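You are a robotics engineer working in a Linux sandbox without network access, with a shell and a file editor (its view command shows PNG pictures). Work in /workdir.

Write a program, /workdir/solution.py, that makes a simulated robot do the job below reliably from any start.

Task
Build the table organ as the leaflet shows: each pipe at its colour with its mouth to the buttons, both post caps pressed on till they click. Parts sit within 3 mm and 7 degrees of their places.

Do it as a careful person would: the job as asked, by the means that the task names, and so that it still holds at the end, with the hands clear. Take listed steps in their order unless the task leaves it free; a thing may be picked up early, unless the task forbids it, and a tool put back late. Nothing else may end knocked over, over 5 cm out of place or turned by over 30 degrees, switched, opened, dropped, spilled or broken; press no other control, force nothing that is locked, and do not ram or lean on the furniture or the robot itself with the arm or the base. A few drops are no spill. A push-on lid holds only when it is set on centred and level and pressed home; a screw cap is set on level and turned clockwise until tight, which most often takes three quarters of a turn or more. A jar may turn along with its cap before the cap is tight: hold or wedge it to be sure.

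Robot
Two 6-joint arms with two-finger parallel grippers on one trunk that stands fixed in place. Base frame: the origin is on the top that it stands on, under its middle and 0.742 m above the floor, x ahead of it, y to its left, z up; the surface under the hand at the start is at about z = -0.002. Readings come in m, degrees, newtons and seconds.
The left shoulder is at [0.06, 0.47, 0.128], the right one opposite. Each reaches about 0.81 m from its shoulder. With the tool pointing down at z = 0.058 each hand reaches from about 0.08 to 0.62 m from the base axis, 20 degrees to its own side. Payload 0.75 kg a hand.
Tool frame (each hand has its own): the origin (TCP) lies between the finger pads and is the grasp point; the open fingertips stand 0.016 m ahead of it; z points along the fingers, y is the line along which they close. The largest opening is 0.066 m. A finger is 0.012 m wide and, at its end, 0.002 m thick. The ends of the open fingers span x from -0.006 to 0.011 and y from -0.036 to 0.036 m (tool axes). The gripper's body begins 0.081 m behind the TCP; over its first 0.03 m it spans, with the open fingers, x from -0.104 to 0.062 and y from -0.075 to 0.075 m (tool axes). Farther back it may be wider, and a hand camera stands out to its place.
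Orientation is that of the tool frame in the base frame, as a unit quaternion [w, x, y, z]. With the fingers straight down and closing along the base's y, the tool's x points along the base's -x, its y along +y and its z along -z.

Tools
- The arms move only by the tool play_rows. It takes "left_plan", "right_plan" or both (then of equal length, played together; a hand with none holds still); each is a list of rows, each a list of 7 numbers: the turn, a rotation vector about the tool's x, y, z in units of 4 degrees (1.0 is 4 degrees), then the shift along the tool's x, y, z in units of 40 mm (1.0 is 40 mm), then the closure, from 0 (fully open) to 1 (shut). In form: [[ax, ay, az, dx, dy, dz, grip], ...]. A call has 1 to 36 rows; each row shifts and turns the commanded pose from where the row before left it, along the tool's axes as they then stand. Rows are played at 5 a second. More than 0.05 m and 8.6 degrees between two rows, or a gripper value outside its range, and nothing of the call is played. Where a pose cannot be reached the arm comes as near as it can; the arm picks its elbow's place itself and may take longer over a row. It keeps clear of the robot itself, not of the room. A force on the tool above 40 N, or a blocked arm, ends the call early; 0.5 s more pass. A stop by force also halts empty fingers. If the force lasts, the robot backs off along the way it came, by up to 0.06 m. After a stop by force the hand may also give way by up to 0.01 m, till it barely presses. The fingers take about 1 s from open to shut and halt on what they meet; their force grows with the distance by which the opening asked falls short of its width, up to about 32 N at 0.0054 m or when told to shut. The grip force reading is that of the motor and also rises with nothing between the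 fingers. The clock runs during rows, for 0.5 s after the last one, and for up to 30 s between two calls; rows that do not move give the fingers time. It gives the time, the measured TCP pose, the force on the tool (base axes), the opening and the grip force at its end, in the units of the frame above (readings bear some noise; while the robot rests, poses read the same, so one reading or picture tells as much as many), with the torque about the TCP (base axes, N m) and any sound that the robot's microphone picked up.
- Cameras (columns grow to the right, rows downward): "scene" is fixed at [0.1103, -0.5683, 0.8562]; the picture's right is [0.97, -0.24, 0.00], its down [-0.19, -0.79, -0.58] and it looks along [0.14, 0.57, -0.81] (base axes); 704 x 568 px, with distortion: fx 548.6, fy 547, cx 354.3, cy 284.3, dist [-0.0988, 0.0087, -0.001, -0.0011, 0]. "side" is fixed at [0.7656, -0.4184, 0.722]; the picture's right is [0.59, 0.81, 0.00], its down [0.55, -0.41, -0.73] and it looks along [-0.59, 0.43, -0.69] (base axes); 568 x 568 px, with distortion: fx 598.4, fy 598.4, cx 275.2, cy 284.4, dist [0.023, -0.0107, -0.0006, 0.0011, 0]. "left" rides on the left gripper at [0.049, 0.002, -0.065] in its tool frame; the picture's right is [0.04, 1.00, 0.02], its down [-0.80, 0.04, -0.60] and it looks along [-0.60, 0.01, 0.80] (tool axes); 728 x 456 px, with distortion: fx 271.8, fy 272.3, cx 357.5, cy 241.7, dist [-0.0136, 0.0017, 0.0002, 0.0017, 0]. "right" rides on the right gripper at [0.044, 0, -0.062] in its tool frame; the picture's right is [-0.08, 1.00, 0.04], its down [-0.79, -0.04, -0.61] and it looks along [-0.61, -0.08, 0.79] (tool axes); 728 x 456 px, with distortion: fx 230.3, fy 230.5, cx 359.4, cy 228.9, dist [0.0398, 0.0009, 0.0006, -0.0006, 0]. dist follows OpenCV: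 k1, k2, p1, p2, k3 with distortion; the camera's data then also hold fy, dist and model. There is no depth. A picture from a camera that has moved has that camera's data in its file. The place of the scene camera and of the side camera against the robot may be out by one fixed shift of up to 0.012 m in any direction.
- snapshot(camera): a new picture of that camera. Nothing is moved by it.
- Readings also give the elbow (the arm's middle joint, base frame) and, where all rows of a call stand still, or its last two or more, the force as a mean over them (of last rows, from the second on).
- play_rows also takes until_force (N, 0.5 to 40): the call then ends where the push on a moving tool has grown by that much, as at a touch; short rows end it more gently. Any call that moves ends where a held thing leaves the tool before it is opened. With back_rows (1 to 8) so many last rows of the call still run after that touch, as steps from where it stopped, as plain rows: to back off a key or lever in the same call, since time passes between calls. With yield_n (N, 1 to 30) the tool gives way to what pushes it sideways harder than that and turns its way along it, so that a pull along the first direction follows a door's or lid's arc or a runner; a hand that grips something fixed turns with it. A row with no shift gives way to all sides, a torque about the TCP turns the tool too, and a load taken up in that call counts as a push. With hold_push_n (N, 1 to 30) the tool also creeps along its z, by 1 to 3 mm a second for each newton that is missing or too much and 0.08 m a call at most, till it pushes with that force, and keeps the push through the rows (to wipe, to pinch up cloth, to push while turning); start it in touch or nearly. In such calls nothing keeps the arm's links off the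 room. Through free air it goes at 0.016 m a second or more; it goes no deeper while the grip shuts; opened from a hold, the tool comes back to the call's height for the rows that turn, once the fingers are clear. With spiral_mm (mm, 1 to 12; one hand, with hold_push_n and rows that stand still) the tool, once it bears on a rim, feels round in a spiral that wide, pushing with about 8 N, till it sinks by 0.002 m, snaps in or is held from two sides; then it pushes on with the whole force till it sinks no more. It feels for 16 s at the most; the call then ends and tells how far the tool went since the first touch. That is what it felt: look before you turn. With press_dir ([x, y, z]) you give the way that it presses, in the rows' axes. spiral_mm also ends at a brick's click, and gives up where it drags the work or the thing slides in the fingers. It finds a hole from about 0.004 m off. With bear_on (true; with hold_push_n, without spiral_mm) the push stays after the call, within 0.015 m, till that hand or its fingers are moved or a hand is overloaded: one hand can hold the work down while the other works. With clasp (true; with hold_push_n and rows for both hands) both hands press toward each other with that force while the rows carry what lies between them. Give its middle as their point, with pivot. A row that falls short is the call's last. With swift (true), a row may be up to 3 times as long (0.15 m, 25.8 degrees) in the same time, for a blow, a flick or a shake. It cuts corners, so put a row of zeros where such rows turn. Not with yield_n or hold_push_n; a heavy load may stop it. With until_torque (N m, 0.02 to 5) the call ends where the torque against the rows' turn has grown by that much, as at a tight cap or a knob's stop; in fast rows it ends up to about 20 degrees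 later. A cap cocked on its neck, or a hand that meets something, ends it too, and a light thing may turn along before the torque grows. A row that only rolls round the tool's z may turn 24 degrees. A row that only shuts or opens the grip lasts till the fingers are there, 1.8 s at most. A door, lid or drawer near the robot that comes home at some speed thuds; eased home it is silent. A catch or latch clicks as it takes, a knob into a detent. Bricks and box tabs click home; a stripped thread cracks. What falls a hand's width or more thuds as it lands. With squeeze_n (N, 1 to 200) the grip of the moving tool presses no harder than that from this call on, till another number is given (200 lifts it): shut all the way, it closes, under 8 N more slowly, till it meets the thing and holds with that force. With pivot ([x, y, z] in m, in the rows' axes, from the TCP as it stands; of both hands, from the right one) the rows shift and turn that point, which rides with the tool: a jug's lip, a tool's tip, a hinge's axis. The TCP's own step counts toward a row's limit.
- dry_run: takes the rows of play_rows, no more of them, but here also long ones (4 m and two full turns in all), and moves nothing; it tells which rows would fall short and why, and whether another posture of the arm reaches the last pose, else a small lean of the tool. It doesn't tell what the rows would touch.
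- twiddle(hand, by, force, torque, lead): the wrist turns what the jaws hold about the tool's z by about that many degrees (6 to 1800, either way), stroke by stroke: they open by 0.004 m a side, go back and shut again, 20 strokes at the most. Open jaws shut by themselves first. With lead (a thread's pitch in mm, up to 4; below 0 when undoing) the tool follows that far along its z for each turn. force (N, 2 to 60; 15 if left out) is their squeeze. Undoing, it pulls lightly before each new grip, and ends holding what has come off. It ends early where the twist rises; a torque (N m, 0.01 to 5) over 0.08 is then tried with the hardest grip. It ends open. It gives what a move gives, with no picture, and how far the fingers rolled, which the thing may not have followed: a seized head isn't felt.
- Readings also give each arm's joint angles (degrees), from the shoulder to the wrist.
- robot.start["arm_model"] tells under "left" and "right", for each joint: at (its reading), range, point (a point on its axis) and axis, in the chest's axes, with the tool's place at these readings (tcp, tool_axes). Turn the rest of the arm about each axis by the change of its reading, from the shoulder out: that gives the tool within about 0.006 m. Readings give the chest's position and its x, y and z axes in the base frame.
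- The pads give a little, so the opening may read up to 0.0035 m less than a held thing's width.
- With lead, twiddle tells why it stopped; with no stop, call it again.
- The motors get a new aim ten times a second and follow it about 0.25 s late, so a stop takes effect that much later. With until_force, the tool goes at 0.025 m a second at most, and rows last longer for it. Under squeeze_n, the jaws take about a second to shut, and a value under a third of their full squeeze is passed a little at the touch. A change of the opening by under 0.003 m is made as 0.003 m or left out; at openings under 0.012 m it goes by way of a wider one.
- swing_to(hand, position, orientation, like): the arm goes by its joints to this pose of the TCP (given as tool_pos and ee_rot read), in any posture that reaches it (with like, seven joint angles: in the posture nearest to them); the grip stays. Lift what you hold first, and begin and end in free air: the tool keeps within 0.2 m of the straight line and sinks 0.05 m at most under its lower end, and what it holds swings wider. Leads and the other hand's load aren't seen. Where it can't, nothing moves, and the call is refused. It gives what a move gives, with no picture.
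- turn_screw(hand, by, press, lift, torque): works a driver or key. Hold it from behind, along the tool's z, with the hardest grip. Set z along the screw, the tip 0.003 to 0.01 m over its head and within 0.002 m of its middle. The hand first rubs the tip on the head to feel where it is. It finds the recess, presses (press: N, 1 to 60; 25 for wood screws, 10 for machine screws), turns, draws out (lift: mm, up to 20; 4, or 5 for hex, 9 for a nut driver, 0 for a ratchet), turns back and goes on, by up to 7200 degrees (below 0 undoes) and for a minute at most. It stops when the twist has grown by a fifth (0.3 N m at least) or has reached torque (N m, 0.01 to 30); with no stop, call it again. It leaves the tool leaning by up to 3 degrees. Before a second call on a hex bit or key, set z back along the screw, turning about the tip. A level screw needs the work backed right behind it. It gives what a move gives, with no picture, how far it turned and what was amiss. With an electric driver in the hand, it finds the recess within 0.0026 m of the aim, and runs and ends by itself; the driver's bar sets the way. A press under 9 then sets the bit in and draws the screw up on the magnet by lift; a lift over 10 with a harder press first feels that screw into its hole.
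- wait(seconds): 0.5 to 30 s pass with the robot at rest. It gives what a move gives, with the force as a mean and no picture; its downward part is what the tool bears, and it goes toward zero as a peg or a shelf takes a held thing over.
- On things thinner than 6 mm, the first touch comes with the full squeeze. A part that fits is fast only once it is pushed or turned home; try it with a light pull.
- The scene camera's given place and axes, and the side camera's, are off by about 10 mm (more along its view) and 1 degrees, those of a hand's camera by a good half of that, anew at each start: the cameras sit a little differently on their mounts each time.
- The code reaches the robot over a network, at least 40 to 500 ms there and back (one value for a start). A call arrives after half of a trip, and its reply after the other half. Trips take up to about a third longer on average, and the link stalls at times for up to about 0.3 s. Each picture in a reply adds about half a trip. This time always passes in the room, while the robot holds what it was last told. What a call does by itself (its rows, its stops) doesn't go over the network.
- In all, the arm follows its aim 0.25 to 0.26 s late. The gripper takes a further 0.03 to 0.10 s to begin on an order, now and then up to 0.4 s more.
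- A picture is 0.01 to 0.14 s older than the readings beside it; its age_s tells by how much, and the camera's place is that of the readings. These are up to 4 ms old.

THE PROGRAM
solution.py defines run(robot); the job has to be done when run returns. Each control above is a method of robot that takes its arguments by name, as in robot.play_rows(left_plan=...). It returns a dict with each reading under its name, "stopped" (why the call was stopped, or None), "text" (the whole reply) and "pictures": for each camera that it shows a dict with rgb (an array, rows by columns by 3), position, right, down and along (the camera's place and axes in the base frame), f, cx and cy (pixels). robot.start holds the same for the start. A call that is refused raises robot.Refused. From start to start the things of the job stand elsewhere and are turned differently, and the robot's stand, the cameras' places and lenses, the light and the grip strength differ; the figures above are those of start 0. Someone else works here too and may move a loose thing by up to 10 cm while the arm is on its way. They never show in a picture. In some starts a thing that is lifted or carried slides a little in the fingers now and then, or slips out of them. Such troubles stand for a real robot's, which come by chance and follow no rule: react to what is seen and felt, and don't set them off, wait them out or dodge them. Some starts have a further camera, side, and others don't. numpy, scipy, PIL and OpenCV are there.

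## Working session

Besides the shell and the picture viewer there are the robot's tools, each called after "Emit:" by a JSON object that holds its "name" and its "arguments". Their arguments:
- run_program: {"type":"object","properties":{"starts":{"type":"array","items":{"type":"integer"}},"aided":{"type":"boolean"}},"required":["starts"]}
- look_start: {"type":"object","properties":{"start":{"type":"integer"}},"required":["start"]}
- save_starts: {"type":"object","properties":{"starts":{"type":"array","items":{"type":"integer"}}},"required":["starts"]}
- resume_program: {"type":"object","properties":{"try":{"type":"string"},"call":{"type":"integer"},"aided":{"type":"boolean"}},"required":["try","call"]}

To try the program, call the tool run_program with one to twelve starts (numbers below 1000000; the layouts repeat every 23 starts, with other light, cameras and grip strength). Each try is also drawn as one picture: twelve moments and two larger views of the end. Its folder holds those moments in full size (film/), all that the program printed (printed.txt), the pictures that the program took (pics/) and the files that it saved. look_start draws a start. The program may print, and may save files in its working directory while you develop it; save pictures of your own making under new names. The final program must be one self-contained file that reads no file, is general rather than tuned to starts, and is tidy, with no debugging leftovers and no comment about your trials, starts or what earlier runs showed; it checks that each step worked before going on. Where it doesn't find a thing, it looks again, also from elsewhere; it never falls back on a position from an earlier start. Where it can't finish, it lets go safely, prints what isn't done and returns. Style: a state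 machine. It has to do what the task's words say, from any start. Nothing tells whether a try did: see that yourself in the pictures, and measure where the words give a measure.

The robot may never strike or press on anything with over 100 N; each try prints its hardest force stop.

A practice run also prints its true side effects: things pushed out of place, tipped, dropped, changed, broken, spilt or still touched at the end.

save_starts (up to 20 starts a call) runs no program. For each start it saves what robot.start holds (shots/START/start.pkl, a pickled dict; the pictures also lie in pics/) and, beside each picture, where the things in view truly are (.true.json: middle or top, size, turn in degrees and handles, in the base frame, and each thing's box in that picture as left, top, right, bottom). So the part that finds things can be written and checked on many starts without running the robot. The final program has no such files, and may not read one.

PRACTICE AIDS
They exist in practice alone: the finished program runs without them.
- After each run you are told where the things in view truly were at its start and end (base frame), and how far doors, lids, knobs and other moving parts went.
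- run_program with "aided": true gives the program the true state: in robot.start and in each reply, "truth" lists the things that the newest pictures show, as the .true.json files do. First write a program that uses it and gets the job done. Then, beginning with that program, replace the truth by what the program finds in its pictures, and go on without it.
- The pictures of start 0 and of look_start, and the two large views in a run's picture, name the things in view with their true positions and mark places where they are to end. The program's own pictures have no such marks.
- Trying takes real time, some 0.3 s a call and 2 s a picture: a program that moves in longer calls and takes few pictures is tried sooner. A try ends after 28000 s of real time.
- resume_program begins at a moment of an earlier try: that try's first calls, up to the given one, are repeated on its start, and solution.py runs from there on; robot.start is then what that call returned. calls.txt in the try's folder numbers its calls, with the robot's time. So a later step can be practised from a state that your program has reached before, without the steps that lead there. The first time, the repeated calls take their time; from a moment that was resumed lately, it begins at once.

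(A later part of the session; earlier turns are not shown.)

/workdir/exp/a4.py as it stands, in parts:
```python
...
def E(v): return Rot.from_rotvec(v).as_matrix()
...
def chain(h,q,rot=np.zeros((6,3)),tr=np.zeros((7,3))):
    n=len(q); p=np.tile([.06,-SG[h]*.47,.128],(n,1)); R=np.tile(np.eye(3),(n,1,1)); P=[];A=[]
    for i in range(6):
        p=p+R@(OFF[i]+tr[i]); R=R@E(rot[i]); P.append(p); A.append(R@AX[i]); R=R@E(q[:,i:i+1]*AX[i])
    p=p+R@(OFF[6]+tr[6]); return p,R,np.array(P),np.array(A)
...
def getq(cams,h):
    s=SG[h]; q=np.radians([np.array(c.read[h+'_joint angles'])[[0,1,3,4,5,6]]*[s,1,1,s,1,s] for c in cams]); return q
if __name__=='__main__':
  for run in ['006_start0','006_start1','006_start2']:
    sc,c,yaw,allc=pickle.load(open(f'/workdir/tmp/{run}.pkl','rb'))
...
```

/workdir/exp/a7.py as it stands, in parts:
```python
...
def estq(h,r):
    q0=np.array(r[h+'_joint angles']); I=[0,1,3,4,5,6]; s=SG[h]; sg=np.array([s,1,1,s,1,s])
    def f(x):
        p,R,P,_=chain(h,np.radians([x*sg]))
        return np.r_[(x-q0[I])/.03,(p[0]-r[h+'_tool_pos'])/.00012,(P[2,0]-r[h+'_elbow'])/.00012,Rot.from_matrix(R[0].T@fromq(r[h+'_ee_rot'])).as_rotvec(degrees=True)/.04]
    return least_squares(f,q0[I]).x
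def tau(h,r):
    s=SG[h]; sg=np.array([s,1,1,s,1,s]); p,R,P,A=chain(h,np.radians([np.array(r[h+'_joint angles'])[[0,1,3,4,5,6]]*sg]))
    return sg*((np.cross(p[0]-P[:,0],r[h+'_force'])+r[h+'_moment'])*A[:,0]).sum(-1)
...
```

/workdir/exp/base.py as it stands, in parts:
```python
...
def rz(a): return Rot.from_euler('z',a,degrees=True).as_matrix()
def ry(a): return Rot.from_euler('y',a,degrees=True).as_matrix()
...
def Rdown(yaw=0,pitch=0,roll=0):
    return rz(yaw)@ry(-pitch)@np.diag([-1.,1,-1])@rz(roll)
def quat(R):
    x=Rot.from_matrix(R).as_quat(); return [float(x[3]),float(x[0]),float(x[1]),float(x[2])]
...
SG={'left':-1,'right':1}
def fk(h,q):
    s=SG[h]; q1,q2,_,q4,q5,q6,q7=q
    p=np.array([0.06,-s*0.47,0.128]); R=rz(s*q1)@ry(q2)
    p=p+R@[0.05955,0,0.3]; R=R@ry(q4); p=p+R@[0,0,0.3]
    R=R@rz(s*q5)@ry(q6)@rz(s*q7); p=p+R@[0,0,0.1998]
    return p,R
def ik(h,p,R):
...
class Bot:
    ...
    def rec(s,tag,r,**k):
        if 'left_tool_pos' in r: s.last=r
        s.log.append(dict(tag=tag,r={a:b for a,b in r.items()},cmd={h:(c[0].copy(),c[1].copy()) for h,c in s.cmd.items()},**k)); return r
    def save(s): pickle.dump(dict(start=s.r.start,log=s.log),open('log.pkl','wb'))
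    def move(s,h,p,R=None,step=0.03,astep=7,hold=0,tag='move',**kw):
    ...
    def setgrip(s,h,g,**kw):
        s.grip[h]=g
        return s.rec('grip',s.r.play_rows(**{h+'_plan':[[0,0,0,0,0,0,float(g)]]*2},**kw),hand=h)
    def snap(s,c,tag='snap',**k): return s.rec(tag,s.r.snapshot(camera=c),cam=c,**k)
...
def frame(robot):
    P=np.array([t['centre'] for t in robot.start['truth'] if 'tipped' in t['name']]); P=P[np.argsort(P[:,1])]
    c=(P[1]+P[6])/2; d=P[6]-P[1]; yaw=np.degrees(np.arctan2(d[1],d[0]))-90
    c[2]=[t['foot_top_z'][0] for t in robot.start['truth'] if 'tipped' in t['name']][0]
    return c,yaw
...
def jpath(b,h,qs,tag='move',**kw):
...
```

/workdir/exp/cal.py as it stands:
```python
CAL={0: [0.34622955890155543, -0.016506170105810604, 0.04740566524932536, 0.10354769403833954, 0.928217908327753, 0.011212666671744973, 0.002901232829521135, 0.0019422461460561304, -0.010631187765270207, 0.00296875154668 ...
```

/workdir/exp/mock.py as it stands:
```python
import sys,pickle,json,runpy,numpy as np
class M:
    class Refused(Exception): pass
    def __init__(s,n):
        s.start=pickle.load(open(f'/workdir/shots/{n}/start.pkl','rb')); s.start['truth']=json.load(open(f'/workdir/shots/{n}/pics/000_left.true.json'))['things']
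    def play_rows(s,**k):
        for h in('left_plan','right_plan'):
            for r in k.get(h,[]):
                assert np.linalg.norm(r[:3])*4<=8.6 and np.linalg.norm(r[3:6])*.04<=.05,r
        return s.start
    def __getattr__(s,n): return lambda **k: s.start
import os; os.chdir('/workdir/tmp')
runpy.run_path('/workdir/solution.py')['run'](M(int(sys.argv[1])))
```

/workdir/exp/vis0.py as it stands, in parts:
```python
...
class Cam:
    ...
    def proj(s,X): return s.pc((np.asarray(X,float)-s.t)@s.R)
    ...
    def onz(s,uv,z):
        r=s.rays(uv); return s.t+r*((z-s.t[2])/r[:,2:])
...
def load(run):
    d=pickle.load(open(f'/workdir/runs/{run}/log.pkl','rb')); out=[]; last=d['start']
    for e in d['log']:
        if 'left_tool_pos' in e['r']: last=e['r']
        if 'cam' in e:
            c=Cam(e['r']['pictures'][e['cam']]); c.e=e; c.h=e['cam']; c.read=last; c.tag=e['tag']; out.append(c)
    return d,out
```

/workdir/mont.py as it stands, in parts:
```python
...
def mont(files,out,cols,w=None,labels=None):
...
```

```bash
cd /workdir/exp; cat > e4.py <<'E'
def run(robot):
    b=Bot(robot); c,yaw=frame(robot)
    def swing(h,p,R): b.cmd[h]=(np.array(p),R); b.rec('swing',robot.swing_to(hand=h,position=list(map(float,p)),orientation=quat(R)),hand=h)
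    swing('right',(0.22,-0.36,0.27),Rdown()); h='left'
    p=c+rz(yaw)@[-0.10,0.07,0.16]; R=Rdown(-50,5,-50)
    def rows(tag,r,**k): b.rec(tag,robot.play_rows(left_plan=[[*map(float,x),0] for x in r],**k),hand=h)
    swing(h,p,R)
    t=np.array([0,0,-1.]); ti=-ry(8).T@t
    rows('A',[[0,2,0,*t],[0,-2,0,*ti]]*3); swing(h,p,R)
    for i in range(3): rows('B.004',[[0,0,0,0,.004,0]]*36)
    swing(h,p,R)
    for i in range(2): rows('Brot.014',[[0,0,.014,0,0,0]]*36)
    swing(h,p,R)
    for i in range(8): rows('Dz',[[0,0,0,0,0,-.2]]*3+[[0,0,0,0,0,.05]]*12)
    swing(h,p,R)
    for i in range(8): rows('Dy',[[0,0,0,0,.2,0]]*3+[[0,0,0,0,-.05,0]]*12)
    swing(h,p,R)
    for i in range(6): rows('Drot',[[0,.4,0,0,0,0]]*3+[[0,-.1,0,0,0,0]]*12)
    for i in range(4): swing(h,p,R)
    q0=ik(h,p,R)
    for j in (5,4):
        for k in [1,2,3,4,5,6,7,8,7,6,5,4,3,2,1,0]:
            q=q0.copy(); q[j]+=.15*k; swing(h,*fk(h,q)); b.log[-1]['tag']=f'sj{j}'
    b.save()
E
cat > a8.py <<'E'
from a7 import *
import glob
d=pickle.load(open(sorted(glob.glob('/workdir/runs/*/log.pkl'))[-1],'rb')); h='left'; I=[0,1,3,4,5,6]; q0=ik(h,*d['log'][1]['cmd'][h])[I]; S={}
for e in d['log'][1:]:
    r=e['r']; p,R=e['cmd'][h]
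    if e['tag'][:2]=='sj': S.setdefault(e['tag'],[]).append(estq(h,r)-q0); continue
    print(e['tag'],r['time_s'],np.round((r[h+'_tool_pos']-p)@R*1e3,1),estq(h,r)-q0)
for k,v in S.items(): print(k,np.array(v)[:,int(k[2])-1],np.ptp(v,axis=0))
E
cd ..; cat exp/base.py exp/e4.py > solution.py; python3 exp/mock.py 1
```

```text
(no output)
```

Emit:
{"name": "run_program", "arguments": {"starts": [1], "aided": true}}

```text
start 1: the program ran to its end; ended at 168 s after 71 calls; force stops 0; side effects: none; picture: runs/008_start1/film.png
truly, at the start (base frame, m): pipe rack middle [0.236, -0.04, 0.018], turned 85.0 degrees; red tipped pipe middle [0.431, -0.404, 0.098], turned -82.0 degrees; organ button middle [0.35, 0.179, 0.024], turned -50.0 degrees; orange tipped pipe middle [0.407, 0.33, 0.089], turned 7.0 degrees; organ button middle [0.27, 0.237, 0.024], turned -169.0 degrees; yellow tipped pipe middle [0.429, -0.35, 0.082], turned 92.0 degrees; organ button middle [0.352, 0.289, 0.024], turned -105.0 degrees; green tipped pipe middle [0.426, -0.242, 0.078], turned -4.0 degrees; organ button middle [0.262, 0.378, 0.017], turned -139.0 degrees; teal tipped pipe middle [0.41, 0.222, 0.071], turned 92.0 degrees; organ button middle [0.364, -0.273, 0.024], turned -137.0 degrees; blue tipped pipe middle [0.412, 0.168, 0.066], turned -90.0 degrees; organ button middle [0.365, -0.317, 0.024], turned 141.0 degrees; purple tipped pipe middle [0.408, 0.276, 0.061], turned 92.0 degrees; organ button middle [0.345, -0.355, 0.024], turned -100.0 degrees; white tipped pipe middle [0.427, -0.296, 0.058], turned -92.0 degrees
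truly, at the end (base frame, m): pipe rack middle [0.236, -0.04, 0.018], turned 85.0 degrees; red tipped pipe middle [0.431, -0.404, 0.098], turned -82.0 degrees; organ button middle [0.35, 0.179, 0.024], turned -50.0 degrees; orange tipped pipe middle [0.407, 0.33, 0.089], turned 7.0 degrees; organ button middle [0.27, 0.237, 0.024], turned -169.0 degrees; yellow tipped pipe middle [0.429, -0.35, 0.082], turned 92.0 degrees; organ button middle [0.352, 0.289, 0.024], turned -105.0 degrees; green tipped pipe middle [0.426, -0.242, 0.078], turned -4.0 degrees; organ button middle [0.262, 0.378, 0.017], turned -139.0 degrees; teal tipped pipe middle [0.41, 0.222, 0.071], turned 92.0 degrees; organ button middle [0.364, -0.273, 0.024], turned -137.0 degrees; blue tipped pipe middle [0.412, 0.168, 0.066], turned -90.0 degrees; organ button middle [0.365, -0.317, 0.024], turned 141.0 degrees; purple tipped pipe middle [0.408, 0.276, 0.061], turned 92.0 degrees; organ button middle [0.345, -0.355, 0.024], turned -100.0 degrees; white tipped pipe middle [0.427, -0.296, 0.058], turned -92.0 degrees
```

```bash
cd /workdir/exp; python3 a8.py | tr -s ' '
```

```text
swing 3.3 [ 2.6 -0.5 18.3] [ 0.26 2.11 -0.11 -0. 0.24 0.09]
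A 5.2 [-1. 3.6 20.1] [-0.54 1.74 0.85 0.48 -0.43 -0.37]
swing 6.2 [-0.3 4. 19.7] [-0.35 1.52 1.19 0.15 -0.54 -0.17]
B.004 14.2 [ 1.7 7.9 17.1] [-0.38 0.24 2.9 0.18 -1.21 -0.17]
B.004 22.1 [ 3.2 13.4 16.5] [-0.58 -0.86 4.67 0.2 -1.63 -0.58]
B.004 30.1 [ 3.2 20.6 17. ] [-0.97 -2.18 6.98 0.16 -2.63 -1.02]
swing 31.2 [0.8 5.2 9.7] [-0.32 0.48 1.09 0.18 0.09 -0.2 ]
Brot.014 39.1 [ 0.6 2.6 10.1] [-0.24 0.77 0.61 0.31 -0.03 -2.15]
Brot.014 47.1 [ 0.4 2.7 10. ] [-0.21 0.77 0.61 0.18 -0.03 -4.1 ]
swing 48.1 [ 0.4 2.7 10.1] [-0.22 0.78 0.62 0.19 -0.02 -0.44]
Dz 51.8 [-0.3 1.4 7.9] [-0.22 0.77 0.19 0.2 0.07 -0.37]
Dz 55.6 [-0.4 1.3 6.7] [-0.2 0.78 -0.06 0.16 0.29 -0.31]
Dz 59.4 [-0.5 1.4 6.9] [-0.21 0.77 -0.01 0.16 0.25 -0.31]
Dz 63.2 [-0.3 1.6 7.6] [-0.22 0.78 0.12 0.2 0.17 -0.27]
Dz 66.9 [-0.5 1.1 7. ] [-0.2 0.78 -0.02 0.18 0.21 -0.3 ]
Dz 70.7 [-0.1 1.7 8.1] [-0.2 0.8 0.19 0.18 0.17 -0.31]
Dz 74.4 [0. 1.7 8.8] [-0.19 0.8 0.32 0.18 -0. -0.3 ]
Dz 78.2 [-0.6 0.9 6.2] [-0.2 0.79 -0.19 0.18 0.34 -0.31]
swing 79.2 [-0.6 0.9 6.2] [-0.2 0.79 -0.19 0.18 0.34 -0.31]
Dy 83.0 [ 0.1 5.8 10.5] [-0.42 0.38 1.39 0.2 -0.23 -0.4 ]
Dy 86.7 [ 0.2 5.8 10.1] [-0.43 0.33 1.36 0.21 -0.12 -0.41]
Dy 90.5 [ 0.1 5.5 10.4] [-0.39 0.47 1.21 0.18 -0.09 -0.39]
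Dy 94.3 [ 0.5 5.7 10.4] [-0.4 0.32 1.44 0.23 -0.23 -0.4 ]
Dy 98.1 [-0.3 5.7 10.4] [-0.45 0.47 1.21 0.19 -0.1 -0.48]
Dy 101.9 [ 0.3 5.3 11. ] [-0.37 0.46 1.36 0.19 -0.23 -0.39]
Dy 105.6 [0.7 5.7 9.8] [-0.34 0.3 1.34 0.18 -0.05 -0.37]
Dy 109.4 [-0.7 5.5 9.5] [-0.46 0.5 0.99 0.17 0.08 -0.48]
swing 110.3 [-0.6 5.3 9.4] [-0.44 0.5 0.96 0.18 0.14 -0.48]
Drot 114.1 [-1.1 1.8 18.7] [-0.39 2.18 -0.11 0.37 0.19 -0.19]
Drot 117.8 [-0.7 3. 18. ] [-0.29 1.63 0.69 0.07 -0.3 -0.08]
Drot 121.6 [-0.5 1.9 19. ] [-0.25 2.05 0.17 0.13 0. -0.07]
Drot 125.4 [-2. 2. 17.8] [-0.43 2.01 -0.02 0.26 0.14 -0.2 ]
Drot 129.2 [-1.3 2. 17.9] [-0.31 1.95 0.11 0.1 0.01 0.02]
Drot 132.9 [-1.4 2.5 18.4] [-0.46 2.03 0.03 0.43 0.27 -0.49]
swing 133.9 [-1.4 2.5 18.4] [-0.46 2.03 0.03 0.43 0.27 -0.49]
swing 134.8 [-1.4 2.5 18.4] [-0.46 2.03 0.03 0.43 0.27 -0.49]
swing 135.8 [-1.4 2.5 18.4] [-0.46 2.03 0.03 0.43 0.27 -0.49]
swing 136.7 [-1.4 2.5 18.4] [-0.46 2.03 0.03 0.43 0.27 -0.49]
sj5 [0.27 0.28 0.26 0.46 0.54 0.46 1.37 1.45 1.45 0.97 0.95 0.86 0.8 0.87 0.35 0.35] [0.08 0.42 0.56 0.23 1.19 0.19]
sj4 [0.08 0.05 0.58 0.57 0.67 0.67 0.67 0.67 0.67 0.67 0.67 0.67 0.73 0.35 0.35 0.35] [0.1 0.04 0.06 0.68 0.3 0.18]
```

```bash
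cd /workdir/exp; cat > a9.py <<'E'
from a7 import *
import importlib.util
print(importlib.util.find_spec('matplotlib'),importlib.util.find_spec('torch'),importlib.util.find_spec('sklearn'),importlib.util.find_spec('numba'))
d=pickle.load(open('/workdir/runs/007_start1/log.pkl','rb')); h='left'; I=[0,1,3,4,5,6]
for e in d['log']:
    if h+'_mean force' in e['r']: e['r'][h+'_force']=e['r'][h+'_mean force']
L=[(e['tag'],ik(h,*e['cmd'][h])[I],estq(h,e['r']),tau(h,e['r'])) for e in d['log'][2:]]; q0=L[0][1]
C=np.array([l[1]-q0 for l in L]);A=np.array([l[2]-q0 for l in L]);T=np.array([l[3] for l in L])
im=np.full((1020,1500,3),255,np.uint8); kp=np.array([43,265,227,10.4,37,10.4])/57.3
for j in range(6):
    y0=85+170*j; cv2.line(im,(0,y0),(1500,y0),(200,200,200))
    for V,col in ((C[:,j],(0,0,0)),(A[:,j],(255,0,0)),(A[:,j]-T[:,j]/kp[j],(0,0,255))):
        cv2.polylines(im,[np.c_[np.arange(len(V))*10,y0-V*(42 if j in(1,2) else 70)].astype(np.int32)],False,col,1,cv2.LINE_AA)
cv2.imwrite('/workdir/tmp/m1.png',im)
E
python3 a9.py
```

```text
None None None None
```

View /workdir/tmp/m1.png

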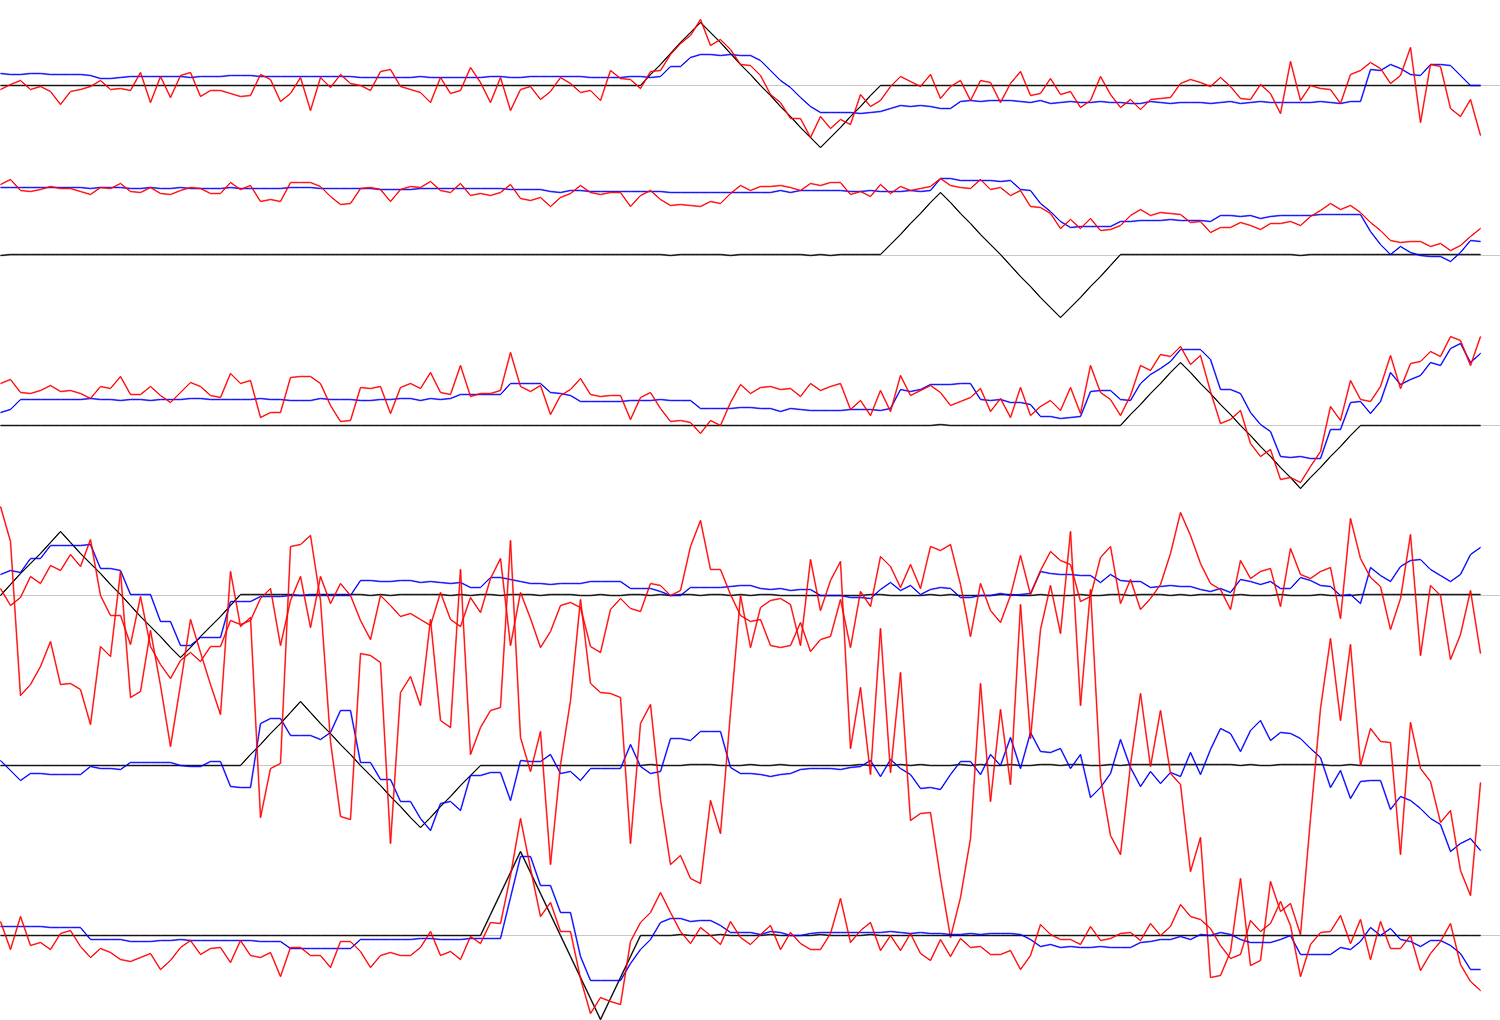

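```bash
cd /workdir/exp; cat > e5.py <<'E'
def run(robot):
    b=Bot(robot); c,yaw=frame(robot)
    def swing(h,p,R): b.cmd[h]=(np.array(p),R); b.rec('swing',robot.swing_to(hand=h,position=list(map(float,p)),orientation=quat(R)),hand=h)
    swing('right',(0.22,-0.36,0.27),Rdown()); h='left'
    p=c+rz(yaw)@[-0.08,0.05,0.13]; R=Rdown(-50,5,-50); swing(h,p+[0,0,.05],R); b.move(h,p); q0=ik(h,p,R)
    w=np.array([0,0,0,0,0,0,1.0])
    for i in range(5): jpath(b,h,[q0+w,q0]*3,tag='zero')
    for j,amp,st in ((4,.6,.1),(5,.6,.1),(1,1.5,.25),(3,1.5,.25)):
        n=round(amp/st)
        for k in [*range(1,n+1),*range(n-1,-n-1,-1),*range(-n+1,1)]:
            q=q0.copy(); q[j]+=k*st; qa=ik(h,*b.cmd[h]); jpath(b,h,[(q+qa)/2+w,q,q+w,q,q+w,q],tag=f'j{j}')
    d=np.array([.6,-1,0,-1,.6,.6,.6])*2.0
    for k in range(6):
        jpath(b,h,[q0+d*f+w*(i%2) for i,f in enumerate((.3,.7,1,*(np.linspace(1,0,14)**2),0,0))],tag=f'slow')
    b.save()
E
cat > a10.py <<'E'
from a7 import *
import glob
d=pickle.load(open(sorted(glob.glob('/workdir/runs/*/log.pkl'))[-1],'rb')); h='left'; I=[0,1,3,4,5,6]
L=[(e['tag'],ik(h,*e['cmd'][h])[I],estq(h,e['r'])) for e in d['log'][2:]]; q0=L[0][1]
C=np.array([l[1]-q0 for l in L]);A=np.array([l[2]-q0 for l in L])
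im=np.full((780,1100,3),255,np.uint8)
for j in range(6):
    y0=65+130*j; cv2.line(im,(0,y0),(1500,y0),(200,200,200))
    for V,col in ((C[:,j],(0,0,0)),(A[:,j],(255,0,0))):
        cv2.polylines(im,[np.c_[np.arange(len(V))*10,y0-V*(35 if j in(1,2) else 70)].astype(np.int32)],False,col,1,cv2.LINE_AA)
cv2.imwrite('/workdir/tmp/m1.png',im)
E
cd ..; cat exp/base.py exp/e5.py > solution.py; python3 exp/mock.py 1
```

```text
(no output)
```

Emit:
{"name": "run_program", "arguments": {"starts": [1], "aided": true}}

```text
start 1: the program ran to its end; ended at 234 s after 110 calls; force stops 0; side effects: none; picture: runs/009_start1/film.png
truly, at the start (base frame, m): pipe rack middle [0.236, -0.04, 0.018], turned 85.0 degrees; red tipped pipe middle [0.431, -0.404, 0.098], turned -82.0 degrees; organ button middle [0.35, 0.179, 0.024], turned -50.0 degrees; orange tipped pipe middle [0.407, 0.33, 0.089], turned 7.0 degrees; organ button middle [0.27, 0.237, 0.024], turned -169.0 degrees; yellow tipped pipe middle [0.429, -0.35, 0.082], turned 92.0 degrees; organ button middle [0.352, 0.289, 0.024], turned -105.0 degrees; green tipped pipe middle [0.426, -0.242, 0.078], turned -4.0 degrees; organ button middle [0.262, 0.378, 0.017], turned -139.0 degrees; teal tipped pipe middle [0.41, 0.222, 0.071], turned 92.0 degrees; organ button middle [0.364, -0.273, 0.024], turned -137.0 degrees; blue tipped pipe middle [0.412, 0.168, 0.066], turned -90.0 degrees; organ button middle [0.365, -0.317, 0.024], turned 141.0 degrees; purple tipped pipe middle [0.408, 0.276, 0.061], turned 92.0 degrees; organ button middle [0.345, -0.355, 0.024], turned -100.0 degrees; white tipped pipe middle [0.427, -0.296, 0.058], turned -92.0 degrees
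truly, at the end (base frame, m): pipe rack middle [0.236, -0.04, 0.018], turned 85.0 degrees; red tipped pipe middle [0.431, -0.404, 0.098], turned -82.0 degrees; organ button middle [0.35, 0.179, 0.024], turned -50.0 degrees; orange tipped pipe middle [0.407, 0.33, 0.089], turned 7.0 degrees; organ button middle [0.27, 0.237, 0.024], turned -169.0 degrees; yellow tipped pipe middle [0.429, -0.35, 0.082], turned 92.0 degrees; organ button middle [0.352, 0.289, 0.024], turned -105.0 degrees; green tipped pipe middle [0.426, -0.242, 0.078], turned -4.0 degrees; organ button middle [0.262, 0.378, 0.017], turned -139.0 degrees; teal tipped pipe middle [0.41, 0.222, 0.071], turned 92.0 degrees; organ button middle [0.364, -0.273, 0.024], turned -137.0 degrees; blue tipped pipe middle [0.412, 0.168, 0.066], turned -90.0 degrees; organ button middle [0.365, -0.317, 0.024], turned 141.0 degrees; purple tipped pipe middle [0.408, 0.276, 0.061], turned 92.0 degrees; organ button middle [0.345, -0.355, 0.024], turned -100.0 degrees; white tipped pipe middle [0.427, -0.296, 0.058], turned -92.0 degrees
```

```bash
cd /workdir/exp; python3 a10.py
```

```text
(no output)
```

View /workdir/tmp/m1.png

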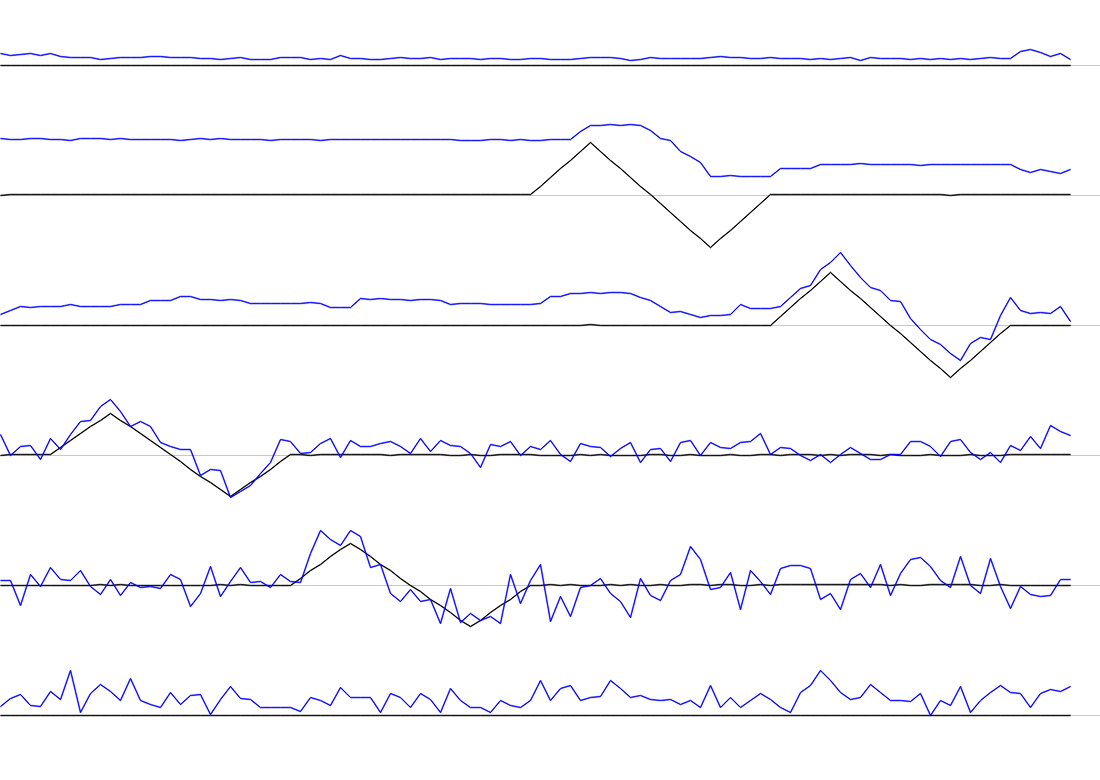

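```bash
cd /workdir/exp; cat > calib.py <<'E'
class TB(Bot):
    def setup(s,n):
        x=np.array(CAL[n]); s.x=x; s.off={h:np.insert(np.degrees(x[11+15*i:17+15*i])*[SG[h],1,1,SG[h],1,SG[h]],2,0) for i,h in enumerate(SG)}
    def true(s,h):
        q=np.array(s.last[h+'_joint angles']); p0,_=fk(h,q); p,R=fk(h,q+s.off[h]); return p+s.last[h+'_tool_pos']-p0,R
    def rd(s,h,p,R): return fk(h,ik(h,p,R)-s.off[h]-[0,.7,0,.6,0,0,0])
    def swing(s,h,p,R):
        p,R=s.rd(h,p,R); s.cmd[h]=(p,R); s.rec('swing',s.r.swing_to(hand=h,position=list(map(float,p)),orientation=quat(R)),hand=h)
    def go(s,h,p,R,it=0,**k):
        s.move(h,*s.rd(h,p,R),**k)
        for i in range(it):
            e=np.array(p)-s.true(h)[0]
            if np.linalg.norm(e*[1,1,.4])<.001: break
            s.move(h,s.cmd[h][0]+e)
    def rel(s,h,d,**k): return s.move(h,s.cmd[h][0]+d,**k)
E
cat > a11.py <<'E'
from a4 import *
from cal import CAL
def calcams(run,n):
    d,cams=load(run); x=np.array(CAL[n])
    for k in cams:
        k.T={}
        for i,h in enumerate(SG):
            y=x[5+15*i:20+15*i]; q=getq([k],h); pr=np.array(k.read[h+'_tool_pos']); p0,R0,_,_=chain(h,q); p,R,_,_=chain(h,q+y[6:12]); k.T[h]=(pr+p[0]-p0[0],R[0])
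            if k.h==h: dR=R[0]@R0[0].T; k.R=dR@k.R0@E(y[:3]); k.t=pr+p[0]-p0[0]+dR@(k.t0-pr)+R[0]@y[3:6]
    return d,cams
def plane(k,o,u,v,ur,vr,res,step=10,gamma=.7):
    a,z=np.meshgrid(np.arange(ur[0],ur[1],res),np.arange(vr[1],vr[0],-res)); uv=k.proj(o+1e-3*(a[...,None]*u+z[...,None]*v)).astype(np.float32)
    im=(255*(cv2.remap(k.rgb,uv[...,0],uv[...,1],cv2.INTER_CUBIC)[...,::-1]/255)**gamma).astype(np.uint8).copy()
    for m in range(-300,300,step):
        y=round((vr[1]-m)/res); cv2.line(im,(0,y),(14,y),(0,255,255)); cv2.putText(im,str(m),(0,y-2),0,.35,(0,255,255))
        x=round((m-ur[0])/res); cv2.line(im,(x,0),(x,10),(0,255,255)); cv2.putText(im,str(m),(x-6,20),0,.35,(0,255,255))
    return im
sys.path.insert(0,'..'); from mont import mont
if __name__=='__main__':
    d,cams=calcams('006_start1',1); print(cams[0].onz([[165*1.82,10*1.82]],.014))
E
python3 a11.py
cat > e6.py <<'E'
def run(robot):
    b=TB(robot); b.setup(1); h='left'
    try:
        b.swing('right',(0.25,-0.05,0.2),Rdown(90,75)); b.swing(h,(.25,.3,.25),Rdown())
        cap=np.array([.2,.3,.014])
        for p,R in (((.21,.3,.06),Rdown(0,-10)),((.2,.29,.06),Rdown(-90,-15)),((.2,.33,.07),Rdown(-90,10))):
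            b.go(h,p,R); b.snap(h,'cap')
        R=Rdown(-90); b.setgrip(h,.4); b.go(h,(.27,.237,.08),R,3); b.go(h,(.27,.237,.046),R,4,step=.005); b.snap(h,'b0'); r=b.setgrip(h,1); print(r['left_opening'],r['left_gripper_force']); b.snap(h,'b1')
        b.rel(h,[0,0,.05],step=.01); b.snap(h,'b2'); b.go(h,(.25,.03,.17),R); b.snap('right','b3'); b.snap(h,'b3')
        b.go(h,(.25,.2,.12),R); b.snap('right','g0');  b.go(h,(.25,.2,.12),Rdown(0)); b.snap('right','g1')
        b.go(h,(.27,.237,.08),R,3); b.go(h,(.27,.237,.047),R,4,step=.005); b.setgrip(h,.3); b.rel(h,[0,0,.05],step=.01); b.snap(h,'b4')
        R=Rdown(-83); b.go(h,(.27,.3,.22),R); b.go(h,(.407,.33,.21),R,3); b.snap(h,'p0'); b.go(h,(.407,.33,.163),R,4,step=.005); r=b.setgrip(h,1); print(r['left_opening'],r['left_gripper_force']); b.snap(h,'p1')
        b.rel(h,[0,0,.06],step=.01); b.snap(h,'p2'); b.go(h,(.3,.33,.26),R); b.go(h,(.25,.06,.25),Rdown(-90,20))
        b.go('right',(0.25,-0.08,0.13),Rdown(90,65))
        for a in (0,): b.snap('right','p3'); b.snap(h,'p3')
        b.go(h,(.22,.13,.26),Rdown(-90)); b.go('right',(0.22,0.06,0.15),Rdown(90,70))
        for a in (-180,-90,0,90): b.go(h,(.22,.13,.26),Rdown(a)); b.snap('right','p4')
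    finally: b.save()
E
cd ..; cat exp/base.py exp/cal.py exp/calib.py exp/e6.py > solution.py; python3 exp/mock.py 1
```

```text
[[0.18 0.32 0.01]]
0.0659 0.0
0.0659 0.0
```

Emit:
{"name": "run_program", "arguments": {"starts": [1], "aided": true}}

```text
start 1: the program ran to its end; ended at 87 s after 59 calls; force stops 0; side effects: organ pipe orange is still touched; picture: runs/010_start1/film.png
truly, at the start (base frame, m): pipe rack middle [0.236, -0.04, 0.018], turned 85.0 degrees; red tipped pipe middle [0.431, -0.404, 0.098], turned -82.0 degrees; organ button middle [0.35, 0.179, 0.024], turned -50.0 degrees; orange tipped pipe middle [0.407, 0.33, 0.089], turned 7.0 degrees; organ button middle [0.27, 0.237, 0.024], turned -169.0 degrees; yellow tipped pipe middle [0.429, -0.35, 0.082], turned 92.0 degrees; organ button middle [0.352, 0.289, 0.024], turned -105.0 degrees; green tipped pipe middle [0.426, -0.242, 0.078], turned -4.0 degrees; organ button middle [0.262, 0.378, 0.017], turned -139.0 degrees; teal tipped pipe middle [0.41, 0.222, 0.071], turned 92.0 degrees; organ button middle [0.364, -0.273, 0.024], turned -137.0 degrees; blue tipped pipe middle [0.412, 0.168, 0.066], turned -90.0 degrees; organ button middle [0.365, -0.317, 0.024], turned 141.0 degrees; purple tipped pipe middle [0.408, 0.276, 0.061], turned 92.0 degrees; organ button middle [0.345, -0.355, 0.024], turned -100.0 degrees; white tipped pipe middle [0.427, -0.296, 0.058], turned -92.0 degrees
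truly, at the end (base frame, m): pipe rack middle [0.236, -0.04, 0.018], turned 85.0 degrees; red tipped pipe middle [0.431, -0.404, 0.098], turned -82.0 degrees; organ button middle [0.35, 0.179, 0.024], turned -50.0 degrees; orange tipped pipe middle [0.221, 0.124, 0.183], turned 180.0 degrees; organ button middle [0.27, 0.238, 0.024], turned -170.0 degrees; yellow tipped pipe middle [0.429, -0.35, 0.082], turned 92.0 degrees; organ button middle [0.352, 0.289, 0.024], turned -105.0 degrees; green tipped pipe middle [0.426, -0.242, 0.078], turned -4.0 degrees; organ button middle [0.262, 0.378, 0.017], turned -139.0 degrees; teal tipped pipe middle [0.41, 0.222, 0.071], turned 92.0 degrees; organ button middle [0.364, -0.273, 0.024], turned -137.0 degrees; blue tipped pipe middle [0.412, 0.168, 0.066], turned -90.0 degrees; organ button middle [0.365, -0.317, 0.024], turned 141.0 degrees; purple tipped pipe middle [0.408, 0.276, 0.061], turned 92.0 degrees; organ button middle [0.345, -0.355, 0.024], turned -100.0 degrees; white tipped pipe middle [0.427, -0.296, 0.058], turned -92.0 degrees
0.0163 33.3
0.0185 32.8
```

```bash
cd /workdir/exp; python3 - <<'E'
from a11 import *
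d,cams=calcams('010_start1',1)
mont([k.rgb[...,::-1] for k in cams],'/workdir/tmp/m1.png',4,440,[f'{i} {k.tag} {k.h}' for i,k in enumerate(cams)])
E
```

```text
(no output)
```

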